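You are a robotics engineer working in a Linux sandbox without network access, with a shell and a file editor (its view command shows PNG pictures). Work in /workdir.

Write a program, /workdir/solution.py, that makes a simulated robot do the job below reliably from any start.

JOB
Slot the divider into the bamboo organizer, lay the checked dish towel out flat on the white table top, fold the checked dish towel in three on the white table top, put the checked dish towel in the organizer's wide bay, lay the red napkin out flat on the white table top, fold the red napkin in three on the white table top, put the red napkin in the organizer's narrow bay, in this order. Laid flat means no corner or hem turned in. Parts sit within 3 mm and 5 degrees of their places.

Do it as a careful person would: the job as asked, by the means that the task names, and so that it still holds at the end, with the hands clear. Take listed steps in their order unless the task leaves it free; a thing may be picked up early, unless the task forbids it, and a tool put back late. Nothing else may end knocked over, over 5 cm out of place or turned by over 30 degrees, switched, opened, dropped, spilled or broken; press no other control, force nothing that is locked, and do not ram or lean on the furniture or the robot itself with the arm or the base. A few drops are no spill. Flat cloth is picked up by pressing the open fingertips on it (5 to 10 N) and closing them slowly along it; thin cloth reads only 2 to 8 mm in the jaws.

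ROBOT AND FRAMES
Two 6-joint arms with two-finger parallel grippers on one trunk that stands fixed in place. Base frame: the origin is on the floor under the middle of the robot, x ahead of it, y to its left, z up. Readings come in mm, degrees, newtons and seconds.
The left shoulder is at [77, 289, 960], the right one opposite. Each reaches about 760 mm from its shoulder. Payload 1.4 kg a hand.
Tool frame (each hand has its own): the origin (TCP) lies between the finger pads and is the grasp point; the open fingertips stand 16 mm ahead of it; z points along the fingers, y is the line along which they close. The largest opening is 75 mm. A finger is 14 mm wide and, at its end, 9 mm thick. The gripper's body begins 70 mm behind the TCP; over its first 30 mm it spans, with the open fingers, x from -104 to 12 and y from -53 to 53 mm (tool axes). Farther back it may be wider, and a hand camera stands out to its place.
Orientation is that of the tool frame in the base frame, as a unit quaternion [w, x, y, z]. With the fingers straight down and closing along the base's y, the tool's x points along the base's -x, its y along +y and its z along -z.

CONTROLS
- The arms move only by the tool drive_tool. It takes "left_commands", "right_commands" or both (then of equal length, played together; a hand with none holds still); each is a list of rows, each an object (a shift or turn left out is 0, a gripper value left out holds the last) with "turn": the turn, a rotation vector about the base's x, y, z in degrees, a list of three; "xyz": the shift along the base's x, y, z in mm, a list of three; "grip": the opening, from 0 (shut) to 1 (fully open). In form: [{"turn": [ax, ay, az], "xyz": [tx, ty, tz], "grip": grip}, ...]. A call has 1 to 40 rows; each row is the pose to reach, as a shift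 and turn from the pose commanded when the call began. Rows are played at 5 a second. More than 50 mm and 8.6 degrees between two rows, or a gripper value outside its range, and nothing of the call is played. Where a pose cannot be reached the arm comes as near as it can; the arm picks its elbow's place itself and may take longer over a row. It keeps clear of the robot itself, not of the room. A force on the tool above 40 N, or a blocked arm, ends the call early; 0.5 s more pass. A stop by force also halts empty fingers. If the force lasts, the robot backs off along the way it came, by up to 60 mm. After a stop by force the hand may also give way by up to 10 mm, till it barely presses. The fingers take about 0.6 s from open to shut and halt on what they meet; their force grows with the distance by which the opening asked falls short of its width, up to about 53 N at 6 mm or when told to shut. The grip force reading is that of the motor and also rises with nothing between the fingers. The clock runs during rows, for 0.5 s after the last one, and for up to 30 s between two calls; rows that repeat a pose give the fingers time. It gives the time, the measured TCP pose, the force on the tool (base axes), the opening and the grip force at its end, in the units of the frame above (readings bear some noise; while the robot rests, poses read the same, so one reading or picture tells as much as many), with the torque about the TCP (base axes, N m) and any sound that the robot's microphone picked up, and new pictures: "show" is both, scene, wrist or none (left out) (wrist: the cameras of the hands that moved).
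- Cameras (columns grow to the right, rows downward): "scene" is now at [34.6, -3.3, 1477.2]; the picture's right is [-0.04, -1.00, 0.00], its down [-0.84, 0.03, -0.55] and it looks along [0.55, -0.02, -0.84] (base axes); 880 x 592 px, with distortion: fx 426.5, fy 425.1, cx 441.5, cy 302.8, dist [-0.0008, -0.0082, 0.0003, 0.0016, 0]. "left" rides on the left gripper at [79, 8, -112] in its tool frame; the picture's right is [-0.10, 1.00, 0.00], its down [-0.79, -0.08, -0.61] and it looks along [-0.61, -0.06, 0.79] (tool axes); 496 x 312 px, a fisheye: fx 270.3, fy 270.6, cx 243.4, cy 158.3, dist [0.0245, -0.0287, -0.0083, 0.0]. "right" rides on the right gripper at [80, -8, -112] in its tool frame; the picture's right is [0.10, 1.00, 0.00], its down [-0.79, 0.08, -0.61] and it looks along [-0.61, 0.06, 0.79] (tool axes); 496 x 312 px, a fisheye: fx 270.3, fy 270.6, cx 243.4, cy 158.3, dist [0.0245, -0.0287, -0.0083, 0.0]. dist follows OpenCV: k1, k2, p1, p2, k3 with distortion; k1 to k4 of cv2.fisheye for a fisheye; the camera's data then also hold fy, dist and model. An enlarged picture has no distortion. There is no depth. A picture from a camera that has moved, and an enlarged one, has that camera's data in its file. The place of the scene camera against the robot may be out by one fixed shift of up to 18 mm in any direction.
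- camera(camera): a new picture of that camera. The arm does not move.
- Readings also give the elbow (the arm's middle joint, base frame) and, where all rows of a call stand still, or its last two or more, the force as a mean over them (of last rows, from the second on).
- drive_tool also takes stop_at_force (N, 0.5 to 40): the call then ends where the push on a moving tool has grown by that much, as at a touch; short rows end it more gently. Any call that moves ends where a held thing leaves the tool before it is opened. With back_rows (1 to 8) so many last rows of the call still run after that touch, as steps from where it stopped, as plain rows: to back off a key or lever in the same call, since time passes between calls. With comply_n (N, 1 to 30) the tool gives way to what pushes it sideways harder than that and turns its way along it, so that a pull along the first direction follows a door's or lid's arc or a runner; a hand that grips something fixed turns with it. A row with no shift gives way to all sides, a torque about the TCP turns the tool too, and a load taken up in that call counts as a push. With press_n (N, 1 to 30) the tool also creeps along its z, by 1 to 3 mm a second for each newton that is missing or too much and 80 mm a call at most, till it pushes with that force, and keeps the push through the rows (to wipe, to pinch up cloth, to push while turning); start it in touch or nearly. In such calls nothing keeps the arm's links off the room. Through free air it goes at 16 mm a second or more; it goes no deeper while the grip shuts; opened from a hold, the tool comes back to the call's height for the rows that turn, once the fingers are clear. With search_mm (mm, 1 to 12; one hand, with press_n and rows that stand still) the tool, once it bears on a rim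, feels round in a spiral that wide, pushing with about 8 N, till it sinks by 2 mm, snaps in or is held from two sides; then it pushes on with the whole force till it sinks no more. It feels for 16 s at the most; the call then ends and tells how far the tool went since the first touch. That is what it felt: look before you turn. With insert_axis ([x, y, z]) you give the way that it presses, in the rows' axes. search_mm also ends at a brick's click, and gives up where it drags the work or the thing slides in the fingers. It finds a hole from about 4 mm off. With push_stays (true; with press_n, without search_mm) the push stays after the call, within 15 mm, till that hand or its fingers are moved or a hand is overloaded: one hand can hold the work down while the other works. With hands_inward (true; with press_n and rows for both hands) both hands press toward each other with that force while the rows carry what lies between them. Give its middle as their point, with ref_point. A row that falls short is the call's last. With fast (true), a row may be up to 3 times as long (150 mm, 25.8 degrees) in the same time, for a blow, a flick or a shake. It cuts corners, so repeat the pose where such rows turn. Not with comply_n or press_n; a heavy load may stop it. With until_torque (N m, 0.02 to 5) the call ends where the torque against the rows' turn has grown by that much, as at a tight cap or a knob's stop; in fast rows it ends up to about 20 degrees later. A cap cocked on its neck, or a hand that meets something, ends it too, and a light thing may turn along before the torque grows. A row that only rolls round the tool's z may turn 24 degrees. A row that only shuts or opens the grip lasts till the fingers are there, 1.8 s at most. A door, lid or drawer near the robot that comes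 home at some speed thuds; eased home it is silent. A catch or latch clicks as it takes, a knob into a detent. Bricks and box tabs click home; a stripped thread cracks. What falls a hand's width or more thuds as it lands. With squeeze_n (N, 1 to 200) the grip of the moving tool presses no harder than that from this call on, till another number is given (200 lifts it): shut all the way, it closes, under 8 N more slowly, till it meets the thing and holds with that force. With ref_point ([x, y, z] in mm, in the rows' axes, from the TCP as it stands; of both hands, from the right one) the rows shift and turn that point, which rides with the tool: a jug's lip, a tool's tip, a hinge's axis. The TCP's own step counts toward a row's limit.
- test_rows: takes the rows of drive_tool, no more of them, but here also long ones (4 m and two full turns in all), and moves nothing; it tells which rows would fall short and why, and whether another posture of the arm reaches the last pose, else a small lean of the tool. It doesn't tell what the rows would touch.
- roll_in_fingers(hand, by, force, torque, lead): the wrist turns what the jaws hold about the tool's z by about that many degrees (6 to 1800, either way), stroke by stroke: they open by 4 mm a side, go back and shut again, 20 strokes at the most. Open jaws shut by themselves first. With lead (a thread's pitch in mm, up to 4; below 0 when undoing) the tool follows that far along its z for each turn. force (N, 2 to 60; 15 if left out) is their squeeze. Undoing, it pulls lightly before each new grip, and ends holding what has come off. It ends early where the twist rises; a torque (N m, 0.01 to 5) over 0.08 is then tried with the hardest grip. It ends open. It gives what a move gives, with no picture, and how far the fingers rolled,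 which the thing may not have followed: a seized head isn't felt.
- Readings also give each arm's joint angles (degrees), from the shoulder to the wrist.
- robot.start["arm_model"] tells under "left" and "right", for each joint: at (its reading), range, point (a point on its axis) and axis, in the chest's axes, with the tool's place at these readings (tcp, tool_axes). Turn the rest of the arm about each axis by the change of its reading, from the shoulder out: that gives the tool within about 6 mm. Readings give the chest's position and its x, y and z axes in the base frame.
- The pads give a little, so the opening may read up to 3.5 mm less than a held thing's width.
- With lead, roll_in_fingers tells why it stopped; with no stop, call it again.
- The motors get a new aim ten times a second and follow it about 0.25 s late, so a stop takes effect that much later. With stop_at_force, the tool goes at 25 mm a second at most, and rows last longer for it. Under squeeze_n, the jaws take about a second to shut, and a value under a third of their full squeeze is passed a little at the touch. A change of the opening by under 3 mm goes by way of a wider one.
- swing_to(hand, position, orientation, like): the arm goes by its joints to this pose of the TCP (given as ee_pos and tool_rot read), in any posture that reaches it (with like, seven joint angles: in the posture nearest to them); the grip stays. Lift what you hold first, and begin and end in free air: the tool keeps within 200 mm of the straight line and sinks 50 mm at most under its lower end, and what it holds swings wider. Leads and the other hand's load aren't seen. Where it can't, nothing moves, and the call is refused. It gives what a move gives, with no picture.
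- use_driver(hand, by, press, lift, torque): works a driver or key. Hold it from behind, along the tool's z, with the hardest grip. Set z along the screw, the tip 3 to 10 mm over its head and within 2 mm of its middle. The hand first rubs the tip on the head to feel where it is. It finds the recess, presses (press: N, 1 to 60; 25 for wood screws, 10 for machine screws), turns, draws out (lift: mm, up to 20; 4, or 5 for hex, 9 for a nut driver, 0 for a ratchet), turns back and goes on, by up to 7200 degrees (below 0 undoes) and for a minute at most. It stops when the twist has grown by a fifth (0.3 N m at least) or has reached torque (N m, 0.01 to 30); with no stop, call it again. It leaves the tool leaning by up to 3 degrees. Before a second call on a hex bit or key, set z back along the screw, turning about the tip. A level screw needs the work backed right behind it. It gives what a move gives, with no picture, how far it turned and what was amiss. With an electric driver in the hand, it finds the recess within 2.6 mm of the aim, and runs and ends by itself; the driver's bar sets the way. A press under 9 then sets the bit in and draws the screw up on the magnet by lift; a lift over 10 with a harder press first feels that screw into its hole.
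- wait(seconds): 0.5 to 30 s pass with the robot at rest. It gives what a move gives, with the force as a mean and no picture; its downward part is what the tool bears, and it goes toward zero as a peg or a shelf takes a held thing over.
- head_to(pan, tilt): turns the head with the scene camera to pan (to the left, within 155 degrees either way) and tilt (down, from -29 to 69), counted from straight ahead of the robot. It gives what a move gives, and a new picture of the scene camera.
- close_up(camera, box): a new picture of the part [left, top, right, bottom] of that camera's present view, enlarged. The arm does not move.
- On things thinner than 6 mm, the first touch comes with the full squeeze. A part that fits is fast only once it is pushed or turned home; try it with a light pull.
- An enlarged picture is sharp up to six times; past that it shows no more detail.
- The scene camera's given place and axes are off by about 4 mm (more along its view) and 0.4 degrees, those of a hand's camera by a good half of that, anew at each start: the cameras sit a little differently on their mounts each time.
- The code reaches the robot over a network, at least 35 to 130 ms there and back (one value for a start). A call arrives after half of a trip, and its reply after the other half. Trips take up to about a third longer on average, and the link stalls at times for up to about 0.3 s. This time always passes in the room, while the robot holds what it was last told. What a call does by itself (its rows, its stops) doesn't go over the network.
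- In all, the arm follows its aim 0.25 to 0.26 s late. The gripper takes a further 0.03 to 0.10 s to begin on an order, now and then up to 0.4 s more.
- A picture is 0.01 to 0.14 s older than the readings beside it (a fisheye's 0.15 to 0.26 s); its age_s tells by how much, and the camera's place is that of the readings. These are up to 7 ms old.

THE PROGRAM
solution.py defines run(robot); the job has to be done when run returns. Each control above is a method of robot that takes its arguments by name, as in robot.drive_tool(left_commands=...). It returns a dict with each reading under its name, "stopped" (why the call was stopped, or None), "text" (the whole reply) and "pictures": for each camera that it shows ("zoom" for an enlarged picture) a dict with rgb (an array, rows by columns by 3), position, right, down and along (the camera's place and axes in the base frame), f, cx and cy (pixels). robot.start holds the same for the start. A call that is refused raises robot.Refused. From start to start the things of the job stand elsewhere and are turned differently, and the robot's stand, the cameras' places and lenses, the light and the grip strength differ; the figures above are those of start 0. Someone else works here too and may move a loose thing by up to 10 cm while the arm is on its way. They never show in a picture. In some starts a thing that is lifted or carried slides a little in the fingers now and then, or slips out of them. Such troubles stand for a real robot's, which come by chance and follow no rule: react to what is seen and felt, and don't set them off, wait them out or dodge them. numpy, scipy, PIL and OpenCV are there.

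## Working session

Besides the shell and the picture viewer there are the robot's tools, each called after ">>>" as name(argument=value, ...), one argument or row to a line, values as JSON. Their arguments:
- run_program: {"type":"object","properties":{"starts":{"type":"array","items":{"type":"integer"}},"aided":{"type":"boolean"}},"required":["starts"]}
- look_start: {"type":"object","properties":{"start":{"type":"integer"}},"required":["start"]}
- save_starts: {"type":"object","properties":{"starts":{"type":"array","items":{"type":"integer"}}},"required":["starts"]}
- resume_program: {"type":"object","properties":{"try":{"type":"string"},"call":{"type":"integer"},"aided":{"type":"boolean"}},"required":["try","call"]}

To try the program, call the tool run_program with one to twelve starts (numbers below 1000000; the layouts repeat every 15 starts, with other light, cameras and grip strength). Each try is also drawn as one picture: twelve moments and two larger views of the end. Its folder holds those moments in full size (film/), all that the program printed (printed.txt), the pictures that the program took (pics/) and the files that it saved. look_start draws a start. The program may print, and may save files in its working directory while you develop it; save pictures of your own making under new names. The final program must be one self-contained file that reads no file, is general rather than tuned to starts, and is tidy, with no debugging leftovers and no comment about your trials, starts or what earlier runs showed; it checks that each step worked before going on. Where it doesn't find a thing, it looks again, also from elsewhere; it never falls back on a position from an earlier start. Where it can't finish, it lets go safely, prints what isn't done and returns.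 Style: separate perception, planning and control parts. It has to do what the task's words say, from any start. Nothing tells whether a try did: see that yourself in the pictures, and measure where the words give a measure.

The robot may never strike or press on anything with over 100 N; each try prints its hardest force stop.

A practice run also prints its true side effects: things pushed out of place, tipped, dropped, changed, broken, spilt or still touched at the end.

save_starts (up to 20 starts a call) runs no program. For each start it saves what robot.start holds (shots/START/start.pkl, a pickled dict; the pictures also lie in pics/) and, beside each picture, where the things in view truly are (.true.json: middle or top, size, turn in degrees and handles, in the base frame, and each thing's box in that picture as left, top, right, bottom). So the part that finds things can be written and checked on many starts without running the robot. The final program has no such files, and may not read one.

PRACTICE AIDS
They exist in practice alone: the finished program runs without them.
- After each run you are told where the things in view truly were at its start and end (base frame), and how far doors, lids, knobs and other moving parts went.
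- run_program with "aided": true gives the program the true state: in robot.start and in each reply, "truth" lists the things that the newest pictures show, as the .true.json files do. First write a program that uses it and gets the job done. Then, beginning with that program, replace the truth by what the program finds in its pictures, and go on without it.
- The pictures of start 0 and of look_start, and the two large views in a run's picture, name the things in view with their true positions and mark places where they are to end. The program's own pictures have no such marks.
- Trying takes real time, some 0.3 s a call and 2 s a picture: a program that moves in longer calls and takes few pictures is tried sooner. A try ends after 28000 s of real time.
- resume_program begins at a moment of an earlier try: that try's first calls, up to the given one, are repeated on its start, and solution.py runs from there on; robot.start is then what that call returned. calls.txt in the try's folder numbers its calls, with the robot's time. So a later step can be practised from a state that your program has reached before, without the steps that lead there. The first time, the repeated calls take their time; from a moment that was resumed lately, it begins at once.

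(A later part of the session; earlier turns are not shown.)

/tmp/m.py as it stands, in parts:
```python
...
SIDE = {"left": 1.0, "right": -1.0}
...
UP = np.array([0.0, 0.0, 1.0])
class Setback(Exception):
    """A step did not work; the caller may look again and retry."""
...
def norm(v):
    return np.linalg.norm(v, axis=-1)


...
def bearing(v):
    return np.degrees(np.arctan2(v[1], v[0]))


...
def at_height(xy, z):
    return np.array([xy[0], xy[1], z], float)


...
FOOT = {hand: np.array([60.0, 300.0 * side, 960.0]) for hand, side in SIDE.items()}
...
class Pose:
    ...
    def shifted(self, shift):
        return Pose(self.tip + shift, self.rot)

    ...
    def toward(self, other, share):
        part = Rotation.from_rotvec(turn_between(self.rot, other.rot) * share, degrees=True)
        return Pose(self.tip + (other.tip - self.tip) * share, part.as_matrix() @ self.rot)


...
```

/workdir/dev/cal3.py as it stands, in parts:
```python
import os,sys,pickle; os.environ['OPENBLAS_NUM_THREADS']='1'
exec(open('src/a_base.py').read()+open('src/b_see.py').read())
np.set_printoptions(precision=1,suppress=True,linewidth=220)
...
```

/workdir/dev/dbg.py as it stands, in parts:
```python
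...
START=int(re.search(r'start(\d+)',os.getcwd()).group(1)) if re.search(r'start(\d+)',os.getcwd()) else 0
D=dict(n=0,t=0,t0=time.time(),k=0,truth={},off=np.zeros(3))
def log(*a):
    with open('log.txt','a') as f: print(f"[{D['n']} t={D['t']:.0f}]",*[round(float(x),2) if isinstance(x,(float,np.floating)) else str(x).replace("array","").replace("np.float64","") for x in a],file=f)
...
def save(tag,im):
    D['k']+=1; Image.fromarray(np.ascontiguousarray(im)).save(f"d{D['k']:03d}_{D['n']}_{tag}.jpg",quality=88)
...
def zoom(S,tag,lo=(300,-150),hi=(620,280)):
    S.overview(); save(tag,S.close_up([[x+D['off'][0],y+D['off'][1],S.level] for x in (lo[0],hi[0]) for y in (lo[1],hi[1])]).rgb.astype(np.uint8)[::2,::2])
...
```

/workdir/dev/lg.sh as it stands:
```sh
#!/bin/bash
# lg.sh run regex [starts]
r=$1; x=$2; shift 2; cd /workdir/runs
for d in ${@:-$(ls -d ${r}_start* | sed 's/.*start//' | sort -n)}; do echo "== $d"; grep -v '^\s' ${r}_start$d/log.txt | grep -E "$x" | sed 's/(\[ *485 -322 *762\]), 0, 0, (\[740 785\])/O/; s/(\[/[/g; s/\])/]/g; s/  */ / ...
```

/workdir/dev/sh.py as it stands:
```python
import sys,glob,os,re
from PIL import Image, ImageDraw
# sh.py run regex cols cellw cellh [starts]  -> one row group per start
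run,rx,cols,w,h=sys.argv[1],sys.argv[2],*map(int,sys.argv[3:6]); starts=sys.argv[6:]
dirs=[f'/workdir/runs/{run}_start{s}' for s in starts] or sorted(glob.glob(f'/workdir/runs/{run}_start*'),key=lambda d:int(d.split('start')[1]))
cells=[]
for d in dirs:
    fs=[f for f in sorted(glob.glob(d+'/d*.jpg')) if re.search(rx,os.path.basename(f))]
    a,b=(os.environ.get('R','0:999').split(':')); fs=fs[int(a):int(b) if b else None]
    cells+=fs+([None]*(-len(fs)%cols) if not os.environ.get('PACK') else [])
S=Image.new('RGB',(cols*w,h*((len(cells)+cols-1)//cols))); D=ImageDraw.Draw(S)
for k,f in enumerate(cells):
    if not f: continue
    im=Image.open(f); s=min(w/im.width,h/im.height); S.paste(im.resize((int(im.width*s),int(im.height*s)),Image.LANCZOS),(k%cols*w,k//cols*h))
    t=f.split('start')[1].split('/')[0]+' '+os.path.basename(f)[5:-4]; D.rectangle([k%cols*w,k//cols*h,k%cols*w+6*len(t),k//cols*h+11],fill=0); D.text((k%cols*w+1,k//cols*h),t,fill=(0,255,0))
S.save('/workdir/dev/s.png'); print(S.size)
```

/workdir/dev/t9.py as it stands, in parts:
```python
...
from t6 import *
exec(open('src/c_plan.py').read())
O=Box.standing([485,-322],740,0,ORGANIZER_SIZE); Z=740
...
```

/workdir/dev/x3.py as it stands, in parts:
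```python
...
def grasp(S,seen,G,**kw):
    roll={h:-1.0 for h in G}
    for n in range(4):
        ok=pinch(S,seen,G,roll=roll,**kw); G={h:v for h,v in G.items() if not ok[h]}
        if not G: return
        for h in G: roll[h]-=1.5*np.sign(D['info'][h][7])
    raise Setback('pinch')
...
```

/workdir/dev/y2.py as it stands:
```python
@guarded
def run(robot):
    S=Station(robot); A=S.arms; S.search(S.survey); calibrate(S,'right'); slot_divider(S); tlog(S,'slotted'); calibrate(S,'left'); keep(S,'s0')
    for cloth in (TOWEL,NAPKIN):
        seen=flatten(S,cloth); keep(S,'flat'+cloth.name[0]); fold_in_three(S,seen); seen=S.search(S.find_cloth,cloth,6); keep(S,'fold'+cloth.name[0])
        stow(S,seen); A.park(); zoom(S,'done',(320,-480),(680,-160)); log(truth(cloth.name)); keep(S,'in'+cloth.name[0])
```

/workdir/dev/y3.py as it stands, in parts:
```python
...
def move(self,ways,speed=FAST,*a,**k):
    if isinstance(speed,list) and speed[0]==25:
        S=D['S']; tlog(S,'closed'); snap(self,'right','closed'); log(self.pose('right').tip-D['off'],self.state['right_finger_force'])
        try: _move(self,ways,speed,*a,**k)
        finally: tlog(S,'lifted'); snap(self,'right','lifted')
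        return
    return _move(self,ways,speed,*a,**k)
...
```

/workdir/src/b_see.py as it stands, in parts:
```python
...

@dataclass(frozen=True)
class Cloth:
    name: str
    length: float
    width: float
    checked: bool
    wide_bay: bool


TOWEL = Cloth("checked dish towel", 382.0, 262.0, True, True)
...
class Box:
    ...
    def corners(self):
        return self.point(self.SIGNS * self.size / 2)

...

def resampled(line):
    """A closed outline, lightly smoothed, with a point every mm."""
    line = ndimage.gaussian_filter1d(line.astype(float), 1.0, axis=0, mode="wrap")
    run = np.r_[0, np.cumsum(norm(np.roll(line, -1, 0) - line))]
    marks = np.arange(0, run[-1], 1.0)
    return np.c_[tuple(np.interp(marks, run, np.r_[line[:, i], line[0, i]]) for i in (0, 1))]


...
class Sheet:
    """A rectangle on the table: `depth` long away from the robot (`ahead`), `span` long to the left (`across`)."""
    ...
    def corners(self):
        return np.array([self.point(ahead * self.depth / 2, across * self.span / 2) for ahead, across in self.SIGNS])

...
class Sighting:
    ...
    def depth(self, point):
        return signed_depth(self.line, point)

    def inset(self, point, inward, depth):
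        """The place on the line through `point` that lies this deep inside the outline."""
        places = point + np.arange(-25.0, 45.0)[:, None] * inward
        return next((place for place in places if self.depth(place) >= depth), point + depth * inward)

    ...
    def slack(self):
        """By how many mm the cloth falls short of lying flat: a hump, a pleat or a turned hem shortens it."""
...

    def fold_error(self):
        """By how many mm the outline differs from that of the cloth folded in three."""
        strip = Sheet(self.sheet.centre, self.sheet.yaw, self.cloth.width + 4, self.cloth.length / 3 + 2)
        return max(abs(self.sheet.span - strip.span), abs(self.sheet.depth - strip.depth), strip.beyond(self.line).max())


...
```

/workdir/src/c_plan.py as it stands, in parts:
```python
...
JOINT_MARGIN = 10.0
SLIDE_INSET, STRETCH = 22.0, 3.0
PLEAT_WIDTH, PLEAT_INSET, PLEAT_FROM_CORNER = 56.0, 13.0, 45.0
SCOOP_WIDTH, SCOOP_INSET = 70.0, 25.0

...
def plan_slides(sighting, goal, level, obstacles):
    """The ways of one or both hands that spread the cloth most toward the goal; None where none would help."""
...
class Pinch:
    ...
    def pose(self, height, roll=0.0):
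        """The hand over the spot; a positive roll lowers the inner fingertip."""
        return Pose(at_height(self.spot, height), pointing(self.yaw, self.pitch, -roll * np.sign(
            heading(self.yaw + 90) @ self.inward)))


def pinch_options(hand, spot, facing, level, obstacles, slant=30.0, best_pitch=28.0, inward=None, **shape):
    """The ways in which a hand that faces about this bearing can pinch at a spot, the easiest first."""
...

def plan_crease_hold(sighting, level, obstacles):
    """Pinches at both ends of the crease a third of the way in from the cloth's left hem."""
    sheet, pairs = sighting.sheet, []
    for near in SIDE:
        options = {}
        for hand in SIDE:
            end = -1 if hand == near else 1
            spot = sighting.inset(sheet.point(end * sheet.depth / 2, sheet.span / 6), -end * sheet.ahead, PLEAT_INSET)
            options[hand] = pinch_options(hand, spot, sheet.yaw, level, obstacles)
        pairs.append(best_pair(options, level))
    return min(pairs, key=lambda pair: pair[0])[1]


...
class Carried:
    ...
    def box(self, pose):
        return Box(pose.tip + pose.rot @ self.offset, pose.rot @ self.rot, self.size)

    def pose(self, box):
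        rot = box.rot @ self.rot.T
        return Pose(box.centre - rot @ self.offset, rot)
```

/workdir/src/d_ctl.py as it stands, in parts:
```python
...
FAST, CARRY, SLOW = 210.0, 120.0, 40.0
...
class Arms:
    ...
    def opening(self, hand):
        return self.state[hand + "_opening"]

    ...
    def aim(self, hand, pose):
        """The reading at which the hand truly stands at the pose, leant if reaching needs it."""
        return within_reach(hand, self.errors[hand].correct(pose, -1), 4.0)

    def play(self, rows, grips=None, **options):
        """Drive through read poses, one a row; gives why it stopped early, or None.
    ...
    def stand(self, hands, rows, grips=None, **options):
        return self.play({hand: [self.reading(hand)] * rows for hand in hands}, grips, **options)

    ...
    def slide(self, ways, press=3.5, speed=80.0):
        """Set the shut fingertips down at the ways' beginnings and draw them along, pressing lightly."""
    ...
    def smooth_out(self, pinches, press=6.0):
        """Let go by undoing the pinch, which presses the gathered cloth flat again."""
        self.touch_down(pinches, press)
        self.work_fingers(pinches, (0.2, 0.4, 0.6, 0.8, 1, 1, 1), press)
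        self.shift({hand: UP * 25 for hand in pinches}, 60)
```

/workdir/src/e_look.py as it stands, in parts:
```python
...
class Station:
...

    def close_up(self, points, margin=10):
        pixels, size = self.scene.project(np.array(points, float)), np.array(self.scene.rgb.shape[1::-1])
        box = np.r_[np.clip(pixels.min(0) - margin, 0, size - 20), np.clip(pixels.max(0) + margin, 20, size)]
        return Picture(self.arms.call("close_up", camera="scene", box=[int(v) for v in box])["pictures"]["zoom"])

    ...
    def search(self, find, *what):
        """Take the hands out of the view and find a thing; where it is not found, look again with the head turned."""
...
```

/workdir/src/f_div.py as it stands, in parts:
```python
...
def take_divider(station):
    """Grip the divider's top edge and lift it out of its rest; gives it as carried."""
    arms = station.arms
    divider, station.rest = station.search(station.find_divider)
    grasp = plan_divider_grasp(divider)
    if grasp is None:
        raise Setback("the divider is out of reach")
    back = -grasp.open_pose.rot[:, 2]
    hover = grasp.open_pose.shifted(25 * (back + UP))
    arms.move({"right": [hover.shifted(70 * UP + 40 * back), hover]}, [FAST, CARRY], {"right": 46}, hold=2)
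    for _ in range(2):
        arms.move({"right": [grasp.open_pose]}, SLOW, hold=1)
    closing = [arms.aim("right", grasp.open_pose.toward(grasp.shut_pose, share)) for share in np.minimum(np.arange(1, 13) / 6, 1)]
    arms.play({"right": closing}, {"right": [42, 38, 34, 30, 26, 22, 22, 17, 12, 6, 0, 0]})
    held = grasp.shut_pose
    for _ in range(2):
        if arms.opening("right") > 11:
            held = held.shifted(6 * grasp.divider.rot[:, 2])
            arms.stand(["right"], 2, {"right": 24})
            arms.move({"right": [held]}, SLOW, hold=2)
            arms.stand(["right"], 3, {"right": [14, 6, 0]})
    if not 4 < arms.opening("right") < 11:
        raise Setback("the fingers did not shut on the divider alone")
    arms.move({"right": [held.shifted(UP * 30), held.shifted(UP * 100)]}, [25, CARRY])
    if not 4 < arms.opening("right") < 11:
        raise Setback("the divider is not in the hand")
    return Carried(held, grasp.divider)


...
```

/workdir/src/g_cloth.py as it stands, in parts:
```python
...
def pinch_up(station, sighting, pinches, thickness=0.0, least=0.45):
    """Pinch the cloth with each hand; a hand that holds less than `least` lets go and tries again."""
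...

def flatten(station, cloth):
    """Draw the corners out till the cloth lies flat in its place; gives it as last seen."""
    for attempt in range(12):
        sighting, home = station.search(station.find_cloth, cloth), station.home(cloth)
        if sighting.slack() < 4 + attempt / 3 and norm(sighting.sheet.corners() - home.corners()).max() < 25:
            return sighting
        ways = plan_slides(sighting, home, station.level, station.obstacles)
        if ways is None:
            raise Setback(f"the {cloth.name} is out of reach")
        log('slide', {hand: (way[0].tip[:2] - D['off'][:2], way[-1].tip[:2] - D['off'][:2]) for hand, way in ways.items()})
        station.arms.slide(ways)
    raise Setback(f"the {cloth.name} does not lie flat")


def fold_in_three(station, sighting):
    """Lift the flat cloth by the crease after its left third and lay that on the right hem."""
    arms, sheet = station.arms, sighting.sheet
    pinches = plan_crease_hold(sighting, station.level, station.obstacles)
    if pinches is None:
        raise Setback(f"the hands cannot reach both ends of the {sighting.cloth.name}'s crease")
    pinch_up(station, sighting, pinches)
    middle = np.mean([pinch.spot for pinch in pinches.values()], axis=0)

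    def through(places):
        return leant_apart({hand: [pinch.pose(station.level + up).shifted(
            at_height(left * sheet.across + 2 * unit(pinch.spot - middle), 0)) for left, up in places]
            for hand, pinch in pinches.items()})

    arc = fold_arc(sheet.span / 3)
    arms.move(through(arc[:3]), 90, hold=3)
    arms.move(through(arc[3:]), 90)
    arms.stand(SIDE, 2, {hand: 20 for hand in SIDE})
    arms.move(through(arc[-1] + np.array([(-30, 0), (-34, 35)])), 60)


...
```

View /workdir/dev/s.png

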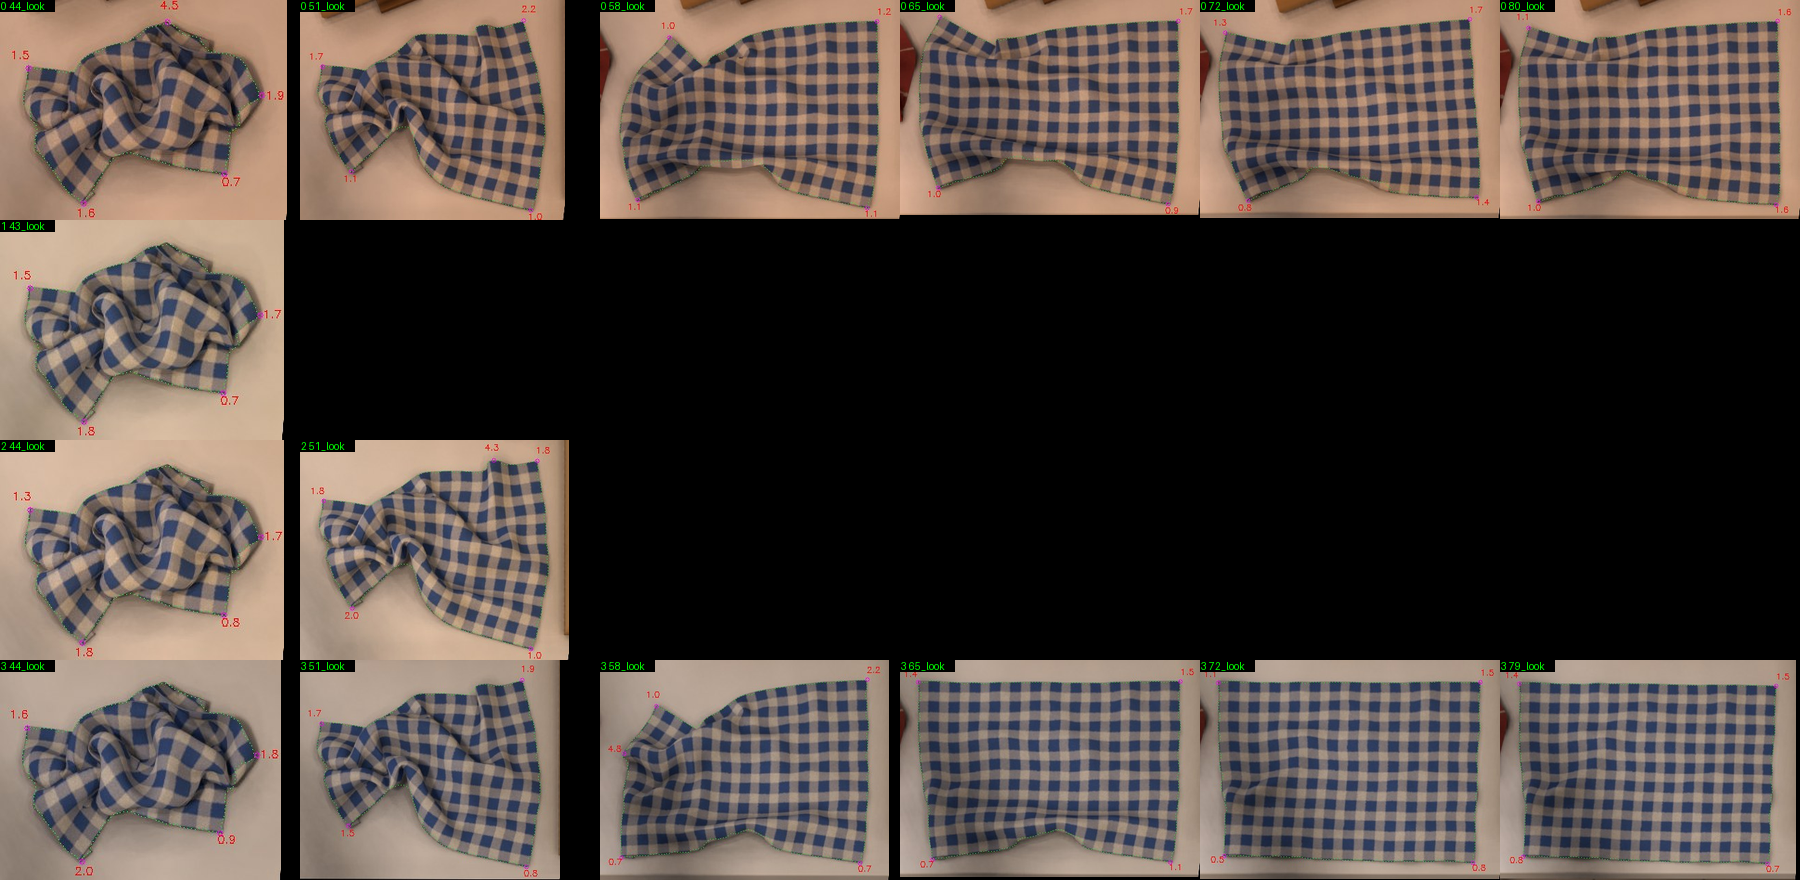

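```bash
cd /workdir; python3 - <<'E'
s=open('src/f_div.py').read()
a=s.index('    closing = [arms.aim'); b=s.index('    arms.move({"right": [held.shifted(UP * 30)')
s=s[:a]+'''    closing = [arms.aim("right", grasp.open_pose.toward(grasp.shut_pose, share)) for share in np.arange(1, 7) / 6]
    arms.play({"right": closing}, {"right": [42, 38, 34, 30, 26, 22]})
    held, upward = grasp.shut_pose, grasp.divider.rot[:, 2]
    for _ in range(4):
        arms.move({"right": [held]}, SLOW, hold=2)
        arms.stand(["right"], 5, {"right": [17, 12, 6, 0, 0]})
        log('closed', arms.opening("right"), (arms.pose("right").tip - held.tip) @ grasp.divider.rot)
        if arms.opening("right") > 11:
            held = held.shifted(5 * upward)
        elif arms.opening("right") > 4 and (arms.pose("right").tip - held.tip) @ upward < 4:
            break
        arms.stand(["right"], 2, {"right": 22})
    else:
        raise Setback("the fingers do not shut well on the divider")
'''+s[b:]
open('src/f_div.py','w').write(s)

s=open('src/b_see.py').read()
s=s.replace('''    def fold_error(self):''','''    def hem_ends(self):
        """Both ends of each hem, with how much cloth is missing there."""
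        sheet, ends = self.sheet, []
        for (ahead, across), corner in zip(Sheet.SIGNS, sheet.corners()):
            inward = (-ahead * sheet.ahead, -across * sheet.across)
            for (along, side), length in zip((inward, inward[::-1]), (self.cloth.width, self.cloth.length)):
                run = (self.line[np.abs((self.line - corner) @ side - 20) < 6] - corner) @ along
                run = run if len(run) else np.array([0.0, length])
                missing = length - np.ptp(run) + run.min() - self.depth(corner) / 2
                ends.append(HemEnd(corner + run.min() * along, along, side, missing))
        return ends

    def fold_error(self):''')
s=s.replace('''def resampled(line):''','''@dataclass
class HemEnd:
    point: np.ndarray
    along: np.ndarray
    side: np.ndarray
    missing: float


def resampled(line):''')
open('src/b_see.py','w').write(s)

s=open('src/c_plan.py').read()
s=s.replace('''def plan_crease_hold(''','''def plan_airing(sighting, aired, level, obstacles):
    """A pinch beside the corner where most cloth is turned in; `aired` counts the tries at each hem end."""
    ends = sighting.hem_ends()
    for i in sorted(range(len(ends)), key=lambda i: 8 * aired[i] - ends[i].missing):
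        spot = sighting.inset(ends[i].point + AIRING_FROM_CORNER * ends[i].along, ends[i].side, PLEAT_INSET)
        options = [pinch for hand in SIDE for way in (90, -90) for pinch in pinch_options(
            hand, spot, bearing(ends[i].along) + way, level, obstacles, 15, inward=ends[i].along)]
        if options:
            aired[i] += 1
            return min(options, key=lambda pinch: pinch.cost + norm(spot - FOOT[pinch.hand][:2]) / 300)
    return None


def plan_crease_hold(''')
s=s.replace("SCOOP_WIDTH, SCOOP_INSET =","AIRING_FROM_CORNER = 58.0\nSCOOP_WIDTH, SCOOP_INSET =")
s=s.replace("SLIDE_INSET, STRETCH = 22.0, 3.0","SLIDE_INSET, STRETCH = 22.0, 5.0")
open('src/c_plan.py','w').write(s)

s=open('src/g_cloth.py').read()
a=s.index('def flatten'); b=s.index('def fold_in_three')
s=s[:a]+'''def air_corner(station, sighting, aired):
    """Lift the cloth beside a corner, so that what is turned in falls open, and lay it back with the corner trailing."""
    arms, pinch = station.arms, plan_airing(sighting, aired, station.level, station.obstacles)
    if pinch is None:
        raise Setback(f"no corner of the {sighting.cloth.name} is within reach")
    log('air', pinch.hand, pinch.spot - D['off'][:2], pinch.yaw, pinch.pitch, [round(e.missing) for e in sighting.hem_ends()])
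    pinch_up(station, sighting, {pinch.hand: pinch})
    H = (60, 90, 120)[START % 3]

    def through(*places):
        return {pinch.hand: [pinch.pose(station.level + up).shifted(at_height(-out * pinch.inward, 0)) for out, up in places]}

    arms.move(through((0, H)), 90, hold=3)
    zoom(station, 'air', (300, 50), (520, 330))
    arms.move(through((25, 45), (0, 8)), 60)
    arms.smooth_out({pinch.hand: pinch})


def flatten(station, cloth):
    """Draw the corners out, and air those that stay short, till the cloth lies flat in its place; gives it as last seen."""
    aired, slid_from = [0] * 8, None
    for attempt in range(10):
        sighting, home = station.search(station.find_cloth, cloth), station.home(cloth)
        if sighting.slack() < 5 + attempt / 4 and norm(sighting.sheet.corners() - home.corners()).max() < 25:
            return sighting
        if slid_from and 0.9 < sighting.cover < slid_from.cover + 0.015 and sighting.slack() > 6:
            air_corner(station, sighting, aired)
            slid_from = None
            continue
        ways = plan_slides(sighting, home, station.level, station.obstacles)
        if ways is None:
            raise Setback(f"the {cloth.name} is out of reach")
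        log('slide', {hand: (way[0].tip[:2] - D['off'][:2], way[-1].tip[:2] - D['off'][:2]) for hand, way in ways.items()})
        station.arms.slide(ways)
        slid_from = sighting
    raise Setback(f"the {cloth.name} does not lie flat")


'''+s[b:]
open('src/g_cloth.py','w').write(s)
E
dev/mk.sh dbg.py y2.py
```

```text
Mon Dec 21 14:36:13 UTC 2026
```

>>> run_program(
  starts=[0,1,2,3,4,48],
  aided=true,
)

```text
start 0: the program ran to its end; ended at 302 s after 175 calls; force stops 0; side effects: none; picture: runs/035_start0/film.png
truly, at the start (base frame, mm): bamboo divider middle [633.0, 25.0, 772.0], turned -69.0 degrees; checked dish towel middle [470.0, 50.0, 759.0]; white table top top [635.0, -22.0, 740.0], turned 90.0 degrees; organizer's wide bay top [485.0, -260.0, 744.0], turned 0.0 degrees; red napkin middle [466.0, 354.0, 762.0]; organizer's narrow bay top [485.0, -406.0, 744.0], turned 0.0 degrees; bamboo organizer middle [485.0, -322.0, 762.0], turned 0.0 degrees; slotted rest middle [633.0, 25.0, 751.0], turned -69.0 degrees
truly, at the end (base frame, mm): bamboo divider middle [483.0, -345.0, 771.0], turned 180.0 degrees; checked dish towel middle [433.0, 60.0, 741.0]; white table top top [635.0, -22.0, 740.0], turned 90.0 degrees; organizer's wide bay top [484.0, -260.0, 744.0], turned 0.0 degrees; red napkin middle [466.0, 354.0, 762.0]; organizer's narrow bay top [484.0, -406.0, 744.0], turned 0.0 degrees; slotted rest middle [621.0, 21.0, 751.0], turned -69.0 degrees; bamboo organizer middle [484.0, -322.0, 762.0], turned 0.0 degrees
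EXC

start 1: the program ran to its end; ended at 326 s after 182 calls; force stops 0; side effects: none; picture: runs/035_start1/film.png
truly, at the start (base frame, mm): bamboo divider middle [677.0, 41.0, 772.0], turned -92.0 degrees; checked dish towel middle [470.0, 49.0, 759.0]; white table top top [635.0, -22.0, 740.0], turned 90.0 degrees; organizer's wide bay top [485.0, -261.0, 744.0], turned 0.0 degrees; red napkin middle [466.0, 353.0, 762.0]; organizer's narrow bay top [485.0, -407.0, 744.0], turned 0.0 degrees; bamboo organizer middle [485.0, -322.0, 762.0], turned 0.0 degrees
truly, at the end (base frame, mm): bamboo divider middle [483.0, -345.0, 771.0], turned 180.0 degrees; checked dish towel middle [436.0, 68.0, 744.0]; white table top top [635.0, -22.0, 740.0], turned 90.0 degrees; organizer's wide bay top [484.0, -261.0, 744.0], turned 0.0 degrees; red napkin middle [466.0, 353.0, 762.0]; organizer's narrow bay top [483.0, -407.0, 744.0], turned 0.0 degrees; slotted rest middle [661.0, 44.0, 751.0], turned -93.0 degrees; bamboo organizer middle [484.0, -322.0, 762.0], turned 0.0 degrees
EXC

start 2: the program ran to its end; ended at 474 s after 259 calls; force stops 0; side effects: none; picture: runs/035_start2/film.png
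truly, at the start (base frame, mm): bamboo divider middle [674.0, 7.0, 772.0], turned -107.0 degrees; checked dish towel middle [470.0, 49.0, 759.0]; white table top top [635.0, -22.0, 740.0], turned 90.0 degrees; organizer's wide bay top [485.0, -261.0, 744.0], turned 0.0 degrees; red napkin middle [466.0, 353.0, 762.0]; organizer's narrow bay top [485.0, -407.0, 744.0], turned 0.0 degrees; bamboo organizer middle [485.0, -322.0, 762.0], turned 0.0 degrees; slotted rest middle [674.0, 7.0, 751.0], turned -107.0 degrees
truly, at the end (base frame, mm): bamboo divider middle [484.0, -345.0, 771.0], turned -180.0 degrees; checked dish towel middle [473.0, -232.0, 755.0]; white table top top [635.0, -22.0, 740.0], turned 90.0 degrees; red napkin middle [425.0, 96.0, 741.0]; organizer's narrow bay top [485.0, -406.0, 744.0], turned 0.0 degrees; slotted rest middle [666.0, 13.0, 751.0], turned -110.0 degrees; bamboo organizer middle [485.0, -322.0, 762.0], turned 0.0 degrees
EXC

start 3: the program ran to its end; ended at 505 s after 282 calls; force stops 0; side effects: none; picture: runs/035_start3/film.png
truly, at the start (base frame, mm): bamboo divider middle [653.0, 1.0, 772.0], turned -86.0 degrees; checked dish towel middle [470.0, 49.0, 759.0]; white table top top [635.0, -22.0, 740.0], turned 90.0 degrees; organizer's wide bay top [485.0, -261.0, 744.0], turned 0.0 degrees; red napkin middle [466.0, 353.0, 762.0]; organizer's narrow bay top [485.0, -407.0, 744.0], turned 0.0 degrees; bamboo organizer middle [485.0, -322.0, 762.0], turned 0.0 degrees; slotted rest middle [653.0, 1.0, 751.0], turned -86.0 degrees
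truly, at the end (base frame, mm): bamboo divider middle [485.0, -346.0, 771.0], turned -180.0 degrees; checked dish towel middle [463.0, -246.0, 750.0]; white table top top [635.0, -22.0, 740.0], turned 90.0 degrees; red napkin middle [480.0, 49.0, 748.0]; slotted rest middle [643.0, 1.0, 751.0], turned -86.0 degrees; bamboo organizer middle [485.0, -322.0, 762.0], turned 0.0 degrees
EXC

start 4: the program ran to its end; ended at 310 s after 181 calls; force stops 0; side effects: none; picture: runs/035_start4/film.png
truly, at the start (base frame, mm): bamboo divider middle [625.0, 5.0, 772.0], turned -87.0 degrees; checked dish towel middle [470.0, 49.0, 759.0]; white table top top [635.0, -22.0, 740.0], turned 90.0 degrees; organizer's wide bay top [485.0, -261.0, 744.0], turned 0.0 degrees; red napkin middle [466.0, 353.0, 762.0]; organizer's narrow bay top [485.0, -407.0, 744.0], turned 0.0 degrees; bamboo organizer middle [485.0, -322.0, 762.0], turned 0.0 degrees; slotted rest middle [625.0, 5.0, 751.0], turned -87.0 degrees
truly, at the end (base frame, mm): bamboo divider middle [483.0, -345.0, 771.0], turned -180.0 degrees; checked dish towel middle [415.0, 86.0, 743.0]; white table top top [635.0, -22.0, 740.0], turned 90.0 degrees; organizer's wide bay top [484.0, -261.0, 744.0], turned 0.0 degrees; red napkin middle [465.0, 354.0, 762.0]; organizer's narrow bay top [483.0, -407.0, 744.0], turned 0.0 degrees; slotted rest middle [616.0, 4.0, 751.0], turned -87.0 degrees; bamboo organizer middle [484.0, -322.0, 762.0], turned 0.0 degrees
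EXC

start 48: the program ran to its end; ended at 170 s after 94 calls; force stops 0; side effects: none; picture: runs/035_start48/film.png
truly, at the start (base frame, mm): bamboo divider middle [653.0, 1.0, 772.0], turned -86.0 degrees; checked dish towel middle [470.0, 49.0, 759.0]; white table top top [635.0, -22.0, 740.0], turned 90.0 degrees; organizer's wide bay top [485.0, -261.0, 744.0], turned 0.0 degrees; red napkin middle [466.0, 353.0, 762.0]; organizer's narrow bay top [485.0, -407.0, 744.0], turned 0.0 degrees; bamboo organizer middle [485.0, -322.0, 762.0], turned 0.0 degrees; slotted rest middle [653.0, 1.0, 751.0], turned -86.0 degrees
truly, at the end (base frame, mm): bamboo divider middle [499.0, -326.0, 770.0], turned -178.0 degrees; checked dish towel middle [470.0, 49.0, 759.0]; white table top top [635.0, -22.0, 740.0], turned 90.0 degrees; organizer's wide bay top [486.0, -261.0, 744.0], turned 0.0 degrees; red napkin middle [466.0, 353.0, 762.0]; organizer's narrow bay top [486.0, -407.0, 744.0], turned 0.0 degrees; bamboo organizer middle [486.0, -322.0, 762.0], turned 0.0 degrees; slotted rest middle [644.0, 3.0, 751.0], turned -87.0 degrees
EXC
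```

```bash
cd /workdir; W=150 dev/lg.sh 035 'closed|fit|SETB|cal|Error' 48;  W=150 dev/lg.sh 035 'look|air|pinched|SETB|Error' 0 1 2 3 4 | sed 's/| true.*\]\] /top /; s/ c \[[^]]*\]//; s/ yaw [^ ]*//; s/\[[0-9]* t=[0-9]*\] //; s/ fold [0-9.]*//'; python3 dev/sh.py 035 'lookc|air' 12 160 125 0 1 2 3 4
```

```text
== 48
[21 t=30] cal right [ 0.2 0.2 -2.7 5.8 -1.1 -3. -7.4 9.7 -14.9 0.5 4.4 0.7]
[31 t=55] closed 7.3 [ 2. -4.8 6.1]
[34 t=65] closed 7.6 [0.9 1.4 1.6]
[43 t=81] divider fit [-2.1 0.8 -0. ] 211.94 meas [ 483.2 -343.7 827. ] -0.12 -0.23 true [489.0, -349.0, 826.0] -180.0 [800.0, 853.0]
[60 t=111] divider fit [-3.1 0.5 -0. ] 212.23 meas [ 481.2 -343.1 823.9] -0.6 -0.36 true [488.0, -348.0, 824.0] 180.0 [796.0, 851.0]
[77 t=140] divider fit [-8.5 2.3 -0.1] 299.49 meas [ 476.8 -341.1 825.3] 0.06 0.02 true [490.0, -348.0, 825.0] 179.0 [799.0, 852.0]
[93 t=169] divider fit [-13.3 -2.2 -0. ] 201.7 meas [ 472.7 -347.3 825.2] -0.61 0.33 true [499.0, -326.0, 770.0] -178.0 [745.0, 795.0]
[94 t=170] SETBACK the held thing slipped out
== 0
look che cover 0.29 [126.7 190.4] slack inf | true [[371, 108, 741], [403, -45, 741], [545, -16, 748],
look che cover 0.8 [227.4 339.4] slack inf | true [[291, 233, 743], [307, -128, 741], [571, -87, 741], 
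look che cover 0.98 [259.7 377.5] slack 22.1 | true [[313, 233, 750], [308, -127, 741], [573, -132, 741
look che cover 0.99 [262.5 376.4] slack 17.73 | true [[303, 239, 742], [305, -129, 741], [571, -127, 7
air left [318. 183.3] 1.63 20.0 [-7, 13, -3, -7, -6, -8, 7, 23]
pinched {'left': 2.1}
look che cover 0.87 [258.6 342.7] slack inf | true [[257, -43, 723], [510, -104, 741], [542, 269, 745
look che cover 0.97 [256.6 379.3] slack 24.82 | true [[267, -123, 711], [513, -156, 741], [544, 225, 7
look che cover 1.0 [263. 380.4] slack 19.13 | true [[310, 240, 744], [301, -124, 741], [569, -136, 741
look che cover 1.01 [263.2 383.5] slack inf | true [[307, 258, 741], [299, -125, 741], [566, -132, 74
air right [317.1 -68.5] -0.18 20.0 [-3, 1, -5, -6, -7, -1, -1, 2]
pinched {'right': 2.2}
look che cover 0.91 [261.5 348.8] slack inf | true [[275, 211, 741], [305, -125, 741], [539, -153, 741
look che cover 1.02 [265.1 384.2] slack inf | true [[306, 253, 741], [301, -131, 741], [563, -137, 74
SETBACK the checked dish towel does not lie flat
== 1
look che cover 0.29 [126.6 190.8] slack inf | true [[371, 108, 741], [403, -46, 741], [545, -16, 748], 
look che cover 0.79 [221.6 330.3] slack inf | true [[321, -123, 741], [587, -133, 741], [583, 252, 743]
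look che cover 0.97 [262.2 371.5] slack 20.58 | true [[328, 245, 741], [317, -120, 741], [582, -124, 7
look che cover 0.98 [262.5 372.6] slack 21.83 | true [[327, 247, 741], [318, -117, 741], [585, -130, 
air right [336.4 -61.5] -0.14 26.0 [-9, 24, -6, -11, 0, -13, 1, 23]
pinched {'right': 2.4}
look che cover 0.88 [261.7 336.8] slack inf | true [[301, 226, 741], [331, -113, 741], [541, -153, 74
look che cover 0.93 [257.8 359. ] slack inf | true [[318, 235, 741], [330, -126, 741], [568, -139, 74
look che cover 0.93 [256.8 359.6] slack inf | true [[318, 235, 741], [330, -129, 741], [569, -140, 74
air left [333.8 177.7] -0.83 26.0 [17, 24, 18, -17, -10, -10, -8, 37]
pinched {'left': 2.8}
look che cover 0.84 [247.5 346.6] slack inf | true [[294, -56, 742], [544, -116, 741], [538, 264, 745
look che cover 0.93 [250.7 370.7] slack inf | true [[324, 232, 746], [322, -117, 741], [574, -126, 74
look che cover 0.93 [250.8 373.1] slack inf | true [[322, 229, 746], [327, -124, 741], [579, -129, 741]
air left [340.1 173.5] 0.0 26.0 [8, 48, 7, 5, -9, -11, 9, 48]
pinched {'left': 2.7}
SETBACK the checked dish towel does not lie flat
== 2
look che cover 0.29 [126.9 191.4] slack inf | true [[371, 108, 741], [403, -46, 741], [545, -16, 748],
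look che cover 0.81 [227.9 339.3] slack inf | true [[311, 241, 746], [307, -119, 741], [563, -109, 741]
look che cover 0.96 [257.1 375.3] slack 21.1 | true [[328, 239, 744], [319, -123, 741], [584, -128, 741]
look che cover 0.98 [260.2 375.2] slack 17.73 | true [[322, 243, 743], [316, -123, 741], [581, -127, 74
air left [335.8 188.7] 0.0 26.0 [-5, 15, -4, -5, -5, -1, 5, 25]
pinched {'left': 2.6}
look che cover 0.8 [247. 321.4] slack inf | true [[271, -35, 739], [532, -91, 741], [511, 287, 744], 
look che cover 1.02 [266. 382.6] slack 10.22 | true [[303, -105, 741], [568, -113, 741], [580, 273, 74
look che cover 1.02 [264.9 385.9] slack 2.96 | true [[308, 248, 753], [317, -136, 741], [582, -126, 74
pinched {'left': 2.9, 'right': 2.8}
look che cover 0.41 [269.8 152.9] slack inf | true [[310, 48, 750], [316, -106, 741], [581, -94, 741],
pinched {'right': 7.2}
look red cover 0.28 [112.3 129. ] slack inf | true [[414, 399, 741], [416, 287, 741], [566, 293, 741
look red cover 0.63 [156.4 236.4] slack inf | true [[309, -11, 744], [434, -111, 741], [560, 88, 741
look red cover 0.63 [155.1 238.7] slack inf | true [[318, 51, 745], [441, -22, 741], [566, 182, 741]
look red cover 0.8 [196.7 240.3] slack 55.34 | true [[337, 212, 741], [322, -30, 744], [527, -27, 741]
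look red cover 0.82 [199.1 240.4] slack 43.93 | true [[327, 210, 741], [347, -31, 746], [553, -23, 741
look red cover 0.78 [192.2 237.2] slack 50.82 | true [[331, -18, 741], [534, -27, 741], [560, 208, 74
look red cover 0.8 [196.2 236.9] slack 46.81 | true [[333, 207, 741], [360, -30, 746], [560, -22, 741],
look red cover 0.79 [194.3 237.9] slack 48.72 | true [[321, -34, 741], [522, -36, 741], [547, 193, 741
look red cover 0.79 [194.5 235.7] slack 48.49 | true [[333, 201, 741], [363, -34, 746], [563, -24, 741
look red cover 0.79 [193.4 238.2] slack 49.61 | true [[320, -30, 741], [521, -36, 741], [551, 194, 741
SETBACK the red napkin does not lie flat
== 3
look che cover 0.29 [127.2 190.9] slack inf | true [[371, 108, 741], [403, -46, 741], [545, -16, 748],
look che cover 0.75 [214.3 334. ] slack inf | true [[311, 239, 741], [314, -127, 741], [560, -112, 741]
look che cover 0.98 [261.1 376.2] slack 15.03 | true [[324, 240, 747], [320, -127, 741], [585, -132, 74
look che cover 0.98 [262.5 375.3] slack 16.44 | true [[319, 241, 743], [318, -127, 741], [584, -129, 74
air left [332.2 183.9] 0.8 26.0 [-6, 15, -4, -5, -6, -5, 5, 22]
pinched {'left': 2.9}
look che cover 0.86 [261. 336.] slack inf | true [[269, -45, 738], [528, -101, 741], [559, 273, 745],
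look che cover 1.0 [263.4 380.3] slack 17.65 | true [[318, 239, 757], [306, -124, 741], [573, -129, 7
look che cover 1.0 [263.7 378.3] slack 16.89 | true [[318, 245, 745], [306, -122, 741], [572, -128, 74
air left [329.7 189.1] -0.45 26.0 [-5, 13, 0, -5, -6, -8, 10, 26]
pinched {'left': 2.8}
look che cover 0.87 [262.3 336.9] slack inf | true [[258, -34, 729], [514, -102, 741], [560, 276, 745
look che cover 1.01 [262.8 384.3] slack 6.14 | true [[316, 256, 741], [305, -124, 741], [571, -130, 7
pinched {'left': 2.7, 'right': 2.7}
look che cover 0.35 [269.2 130. ] slack 263.36 | true [[305, -80, 743], [573, -92, 757], [579, 40, 745
pinched {'right': 7.4}
look red cover 0.28 [111.1 128. ] slack inf | true [[414, 399, 741], [418, 287, 741], [566, 295, 741],
look red cover 0.94 [235.4 236.1] slack 12.88 | true [[351, 75, 741], [564, -43, 741], [657, 174, 7
look red cover 0.95 [236.2 237.6] slack 11.62 | true [[313, -16, 741], [558, -31, 741], [554, 202, 741
air left [540.2 149.2] -1.16 26.0 [6, 7, -4, 1, 11, 11, 5, -5]
pinched {'left': 2.0}
look red cover 0.8 [229.1 205. ] slack inf | true [[330, 235, 741], [361, -1, 741], [599, 61, 741], 
look red cover 0.97 [238.7 239.8] slack 6.86 | true [[322, 221, 741], [333, -15, 741], [577, -20, 741
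look red cover 1.01 [243.3 243.8] slack 1.58 | true [[319, 219, 741], [321, -28, 741], [569, -26, 741]
pinched {'left': 1.9, 'right': 1.8}
look red cover 0.47 [193.5 108.8] slack inf | true [[314, 70, 741], [383, -78, 741], [583, 47, 741], [
pinched {'right': 2.7}
pinched {'right': 2.5}
SETBACK a hand did not arrive
== 4
look che cover 0.29 [126.6 191.9] slack inf | true [[371, 108, 741], [403, -46, 741], [545, -16, 748],
look che cover 0.75 [219.4 330.4] slack inf | true [[306, 244, 741], [307, -123, 741], [573, -81, 741],
look che cover 0.97 [259. 374.6] slack 20.68 | true [[322, 239, 741], [315, -124, 741], [580, -131, 741
look che cover 0.97 [260.8 373.5] slack 18.31 | true [[311, 248, 741], [308, -119, 741], [573, -124, 7
air left [321.6 190.6] 0.89 26.0 [-4, 18, -2, -4, 1, -1, 7, 23]
pinched {'left': 3.0}
look che cover 0.85 [257.2 333.8] slack inf | true [[261, -41, 737], [519, -101, 741], [533, 275, 743
look che cover 1.02 [265. 385.4] slack inf | true [[307, 266, 741], [296, -120, 741], [562, -125, 741],
look che cover 1.02 [264.8 386.2] slack inf | true [[303, 251, 741], [306, -136, 741], [574, -131, 741
air left [356.8 241.7] -88.96 26.0 [-6, -9, -6, -6, -10, -3, 2, 2]
pinched {'left': 10.4}
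look che cover 0.91 [250. 367.1] slack inf | true [[311, 267, 741], [296, -111, 741], [564, -94, 741], 
look che cover 1.01 [263.7 383.7] slack inf | true [[306, 259, 741], [307, -125, 741], [573, -120, 741
look che cover 1.01 [263.1 385.5] slack inf | true [[305, 250, 741], [308, -136, 741], [575, -128, 741
air left [360.8 239.7] -88.66 26.0 [-9, -10, -6, -4, -6, -4, 7, 3]
pinched {'left': 10.9}
SETBACK the checked dish towel does not lie flat
(1920, 1000)
```

View /workdir/dev/s.png

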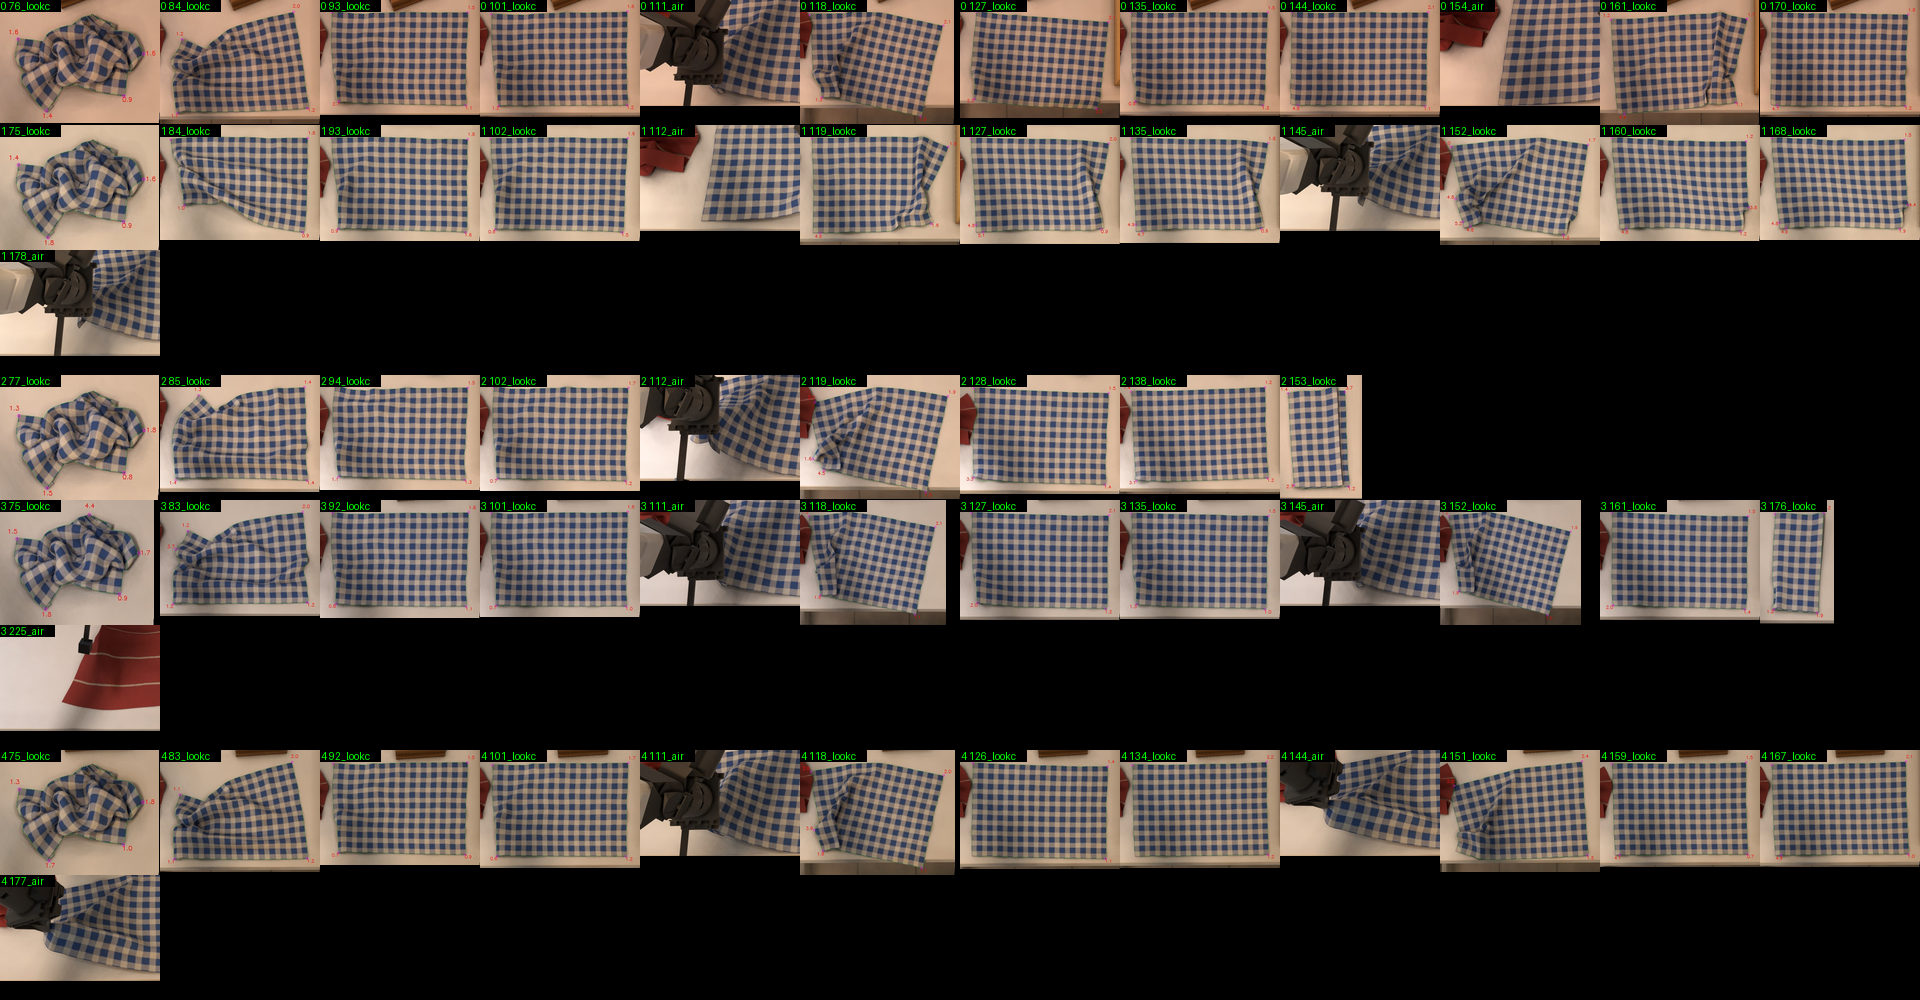

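```bash
cd /workdir; cat > dev/zc.py <<'E'
import sys,glob,re,json,os
import numpy as np
from PIL import Image, ImageDraw
# zc.py run box(l,t,r,b fractions) cols w  start:lookindex ...   -> crops of the program's zoom pictures that belong to 'look' images
run=sys.argv[1]; box=list(map(float,sys.argv[2].split(','))); cols,w=int(sys.argv[3]),int(sys.argv[4]); cells=[]
for a in sys.argv[5:]:
    s,ns=a.split(':'); d=f'/workdir/runs/{run}_start{s}'
    calls=[l.split() for l in open(d+'/calls.txt') if l[0].isdigit()]; zs=[int(c[0]) for c in calls if c[-1]=='close_up']; fs=sorted(glob.glob(d+'/pics/*zoom.png'))
    for n in ns.split(','):
        im=Image.open(fs[zs.index(int(n))]); W,H=im.size; cells.append((f'{s}:{n}',im.crop((box[0]*W,box[1]*H,box[2]*W,box[3]*H))))
h=int(w*cells[0][1].height/cells[0][1].width); S=Image.new('RGB',(cols*w,h*-(-len(cells)//cols))); D=ImageDraw.Draw(S)
for k,(t,im) in enumerate(cells): S.paste(im.resize((w,h),Image.LANCZOS),(k%cols*w,k//cols*h)); D.text((k%cols*w+2,k//cols*h),t,fill=(0,255,0))
S.save('/workdir/dev/s.png')
E
python3 dev/zc.py 035 0.03,0.4,0.45,1 5 370 0:101,118,135,144,170 4:118,126,167 2:119,138 3:118,127,152,161 1:168
```

```text
(no output)
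```

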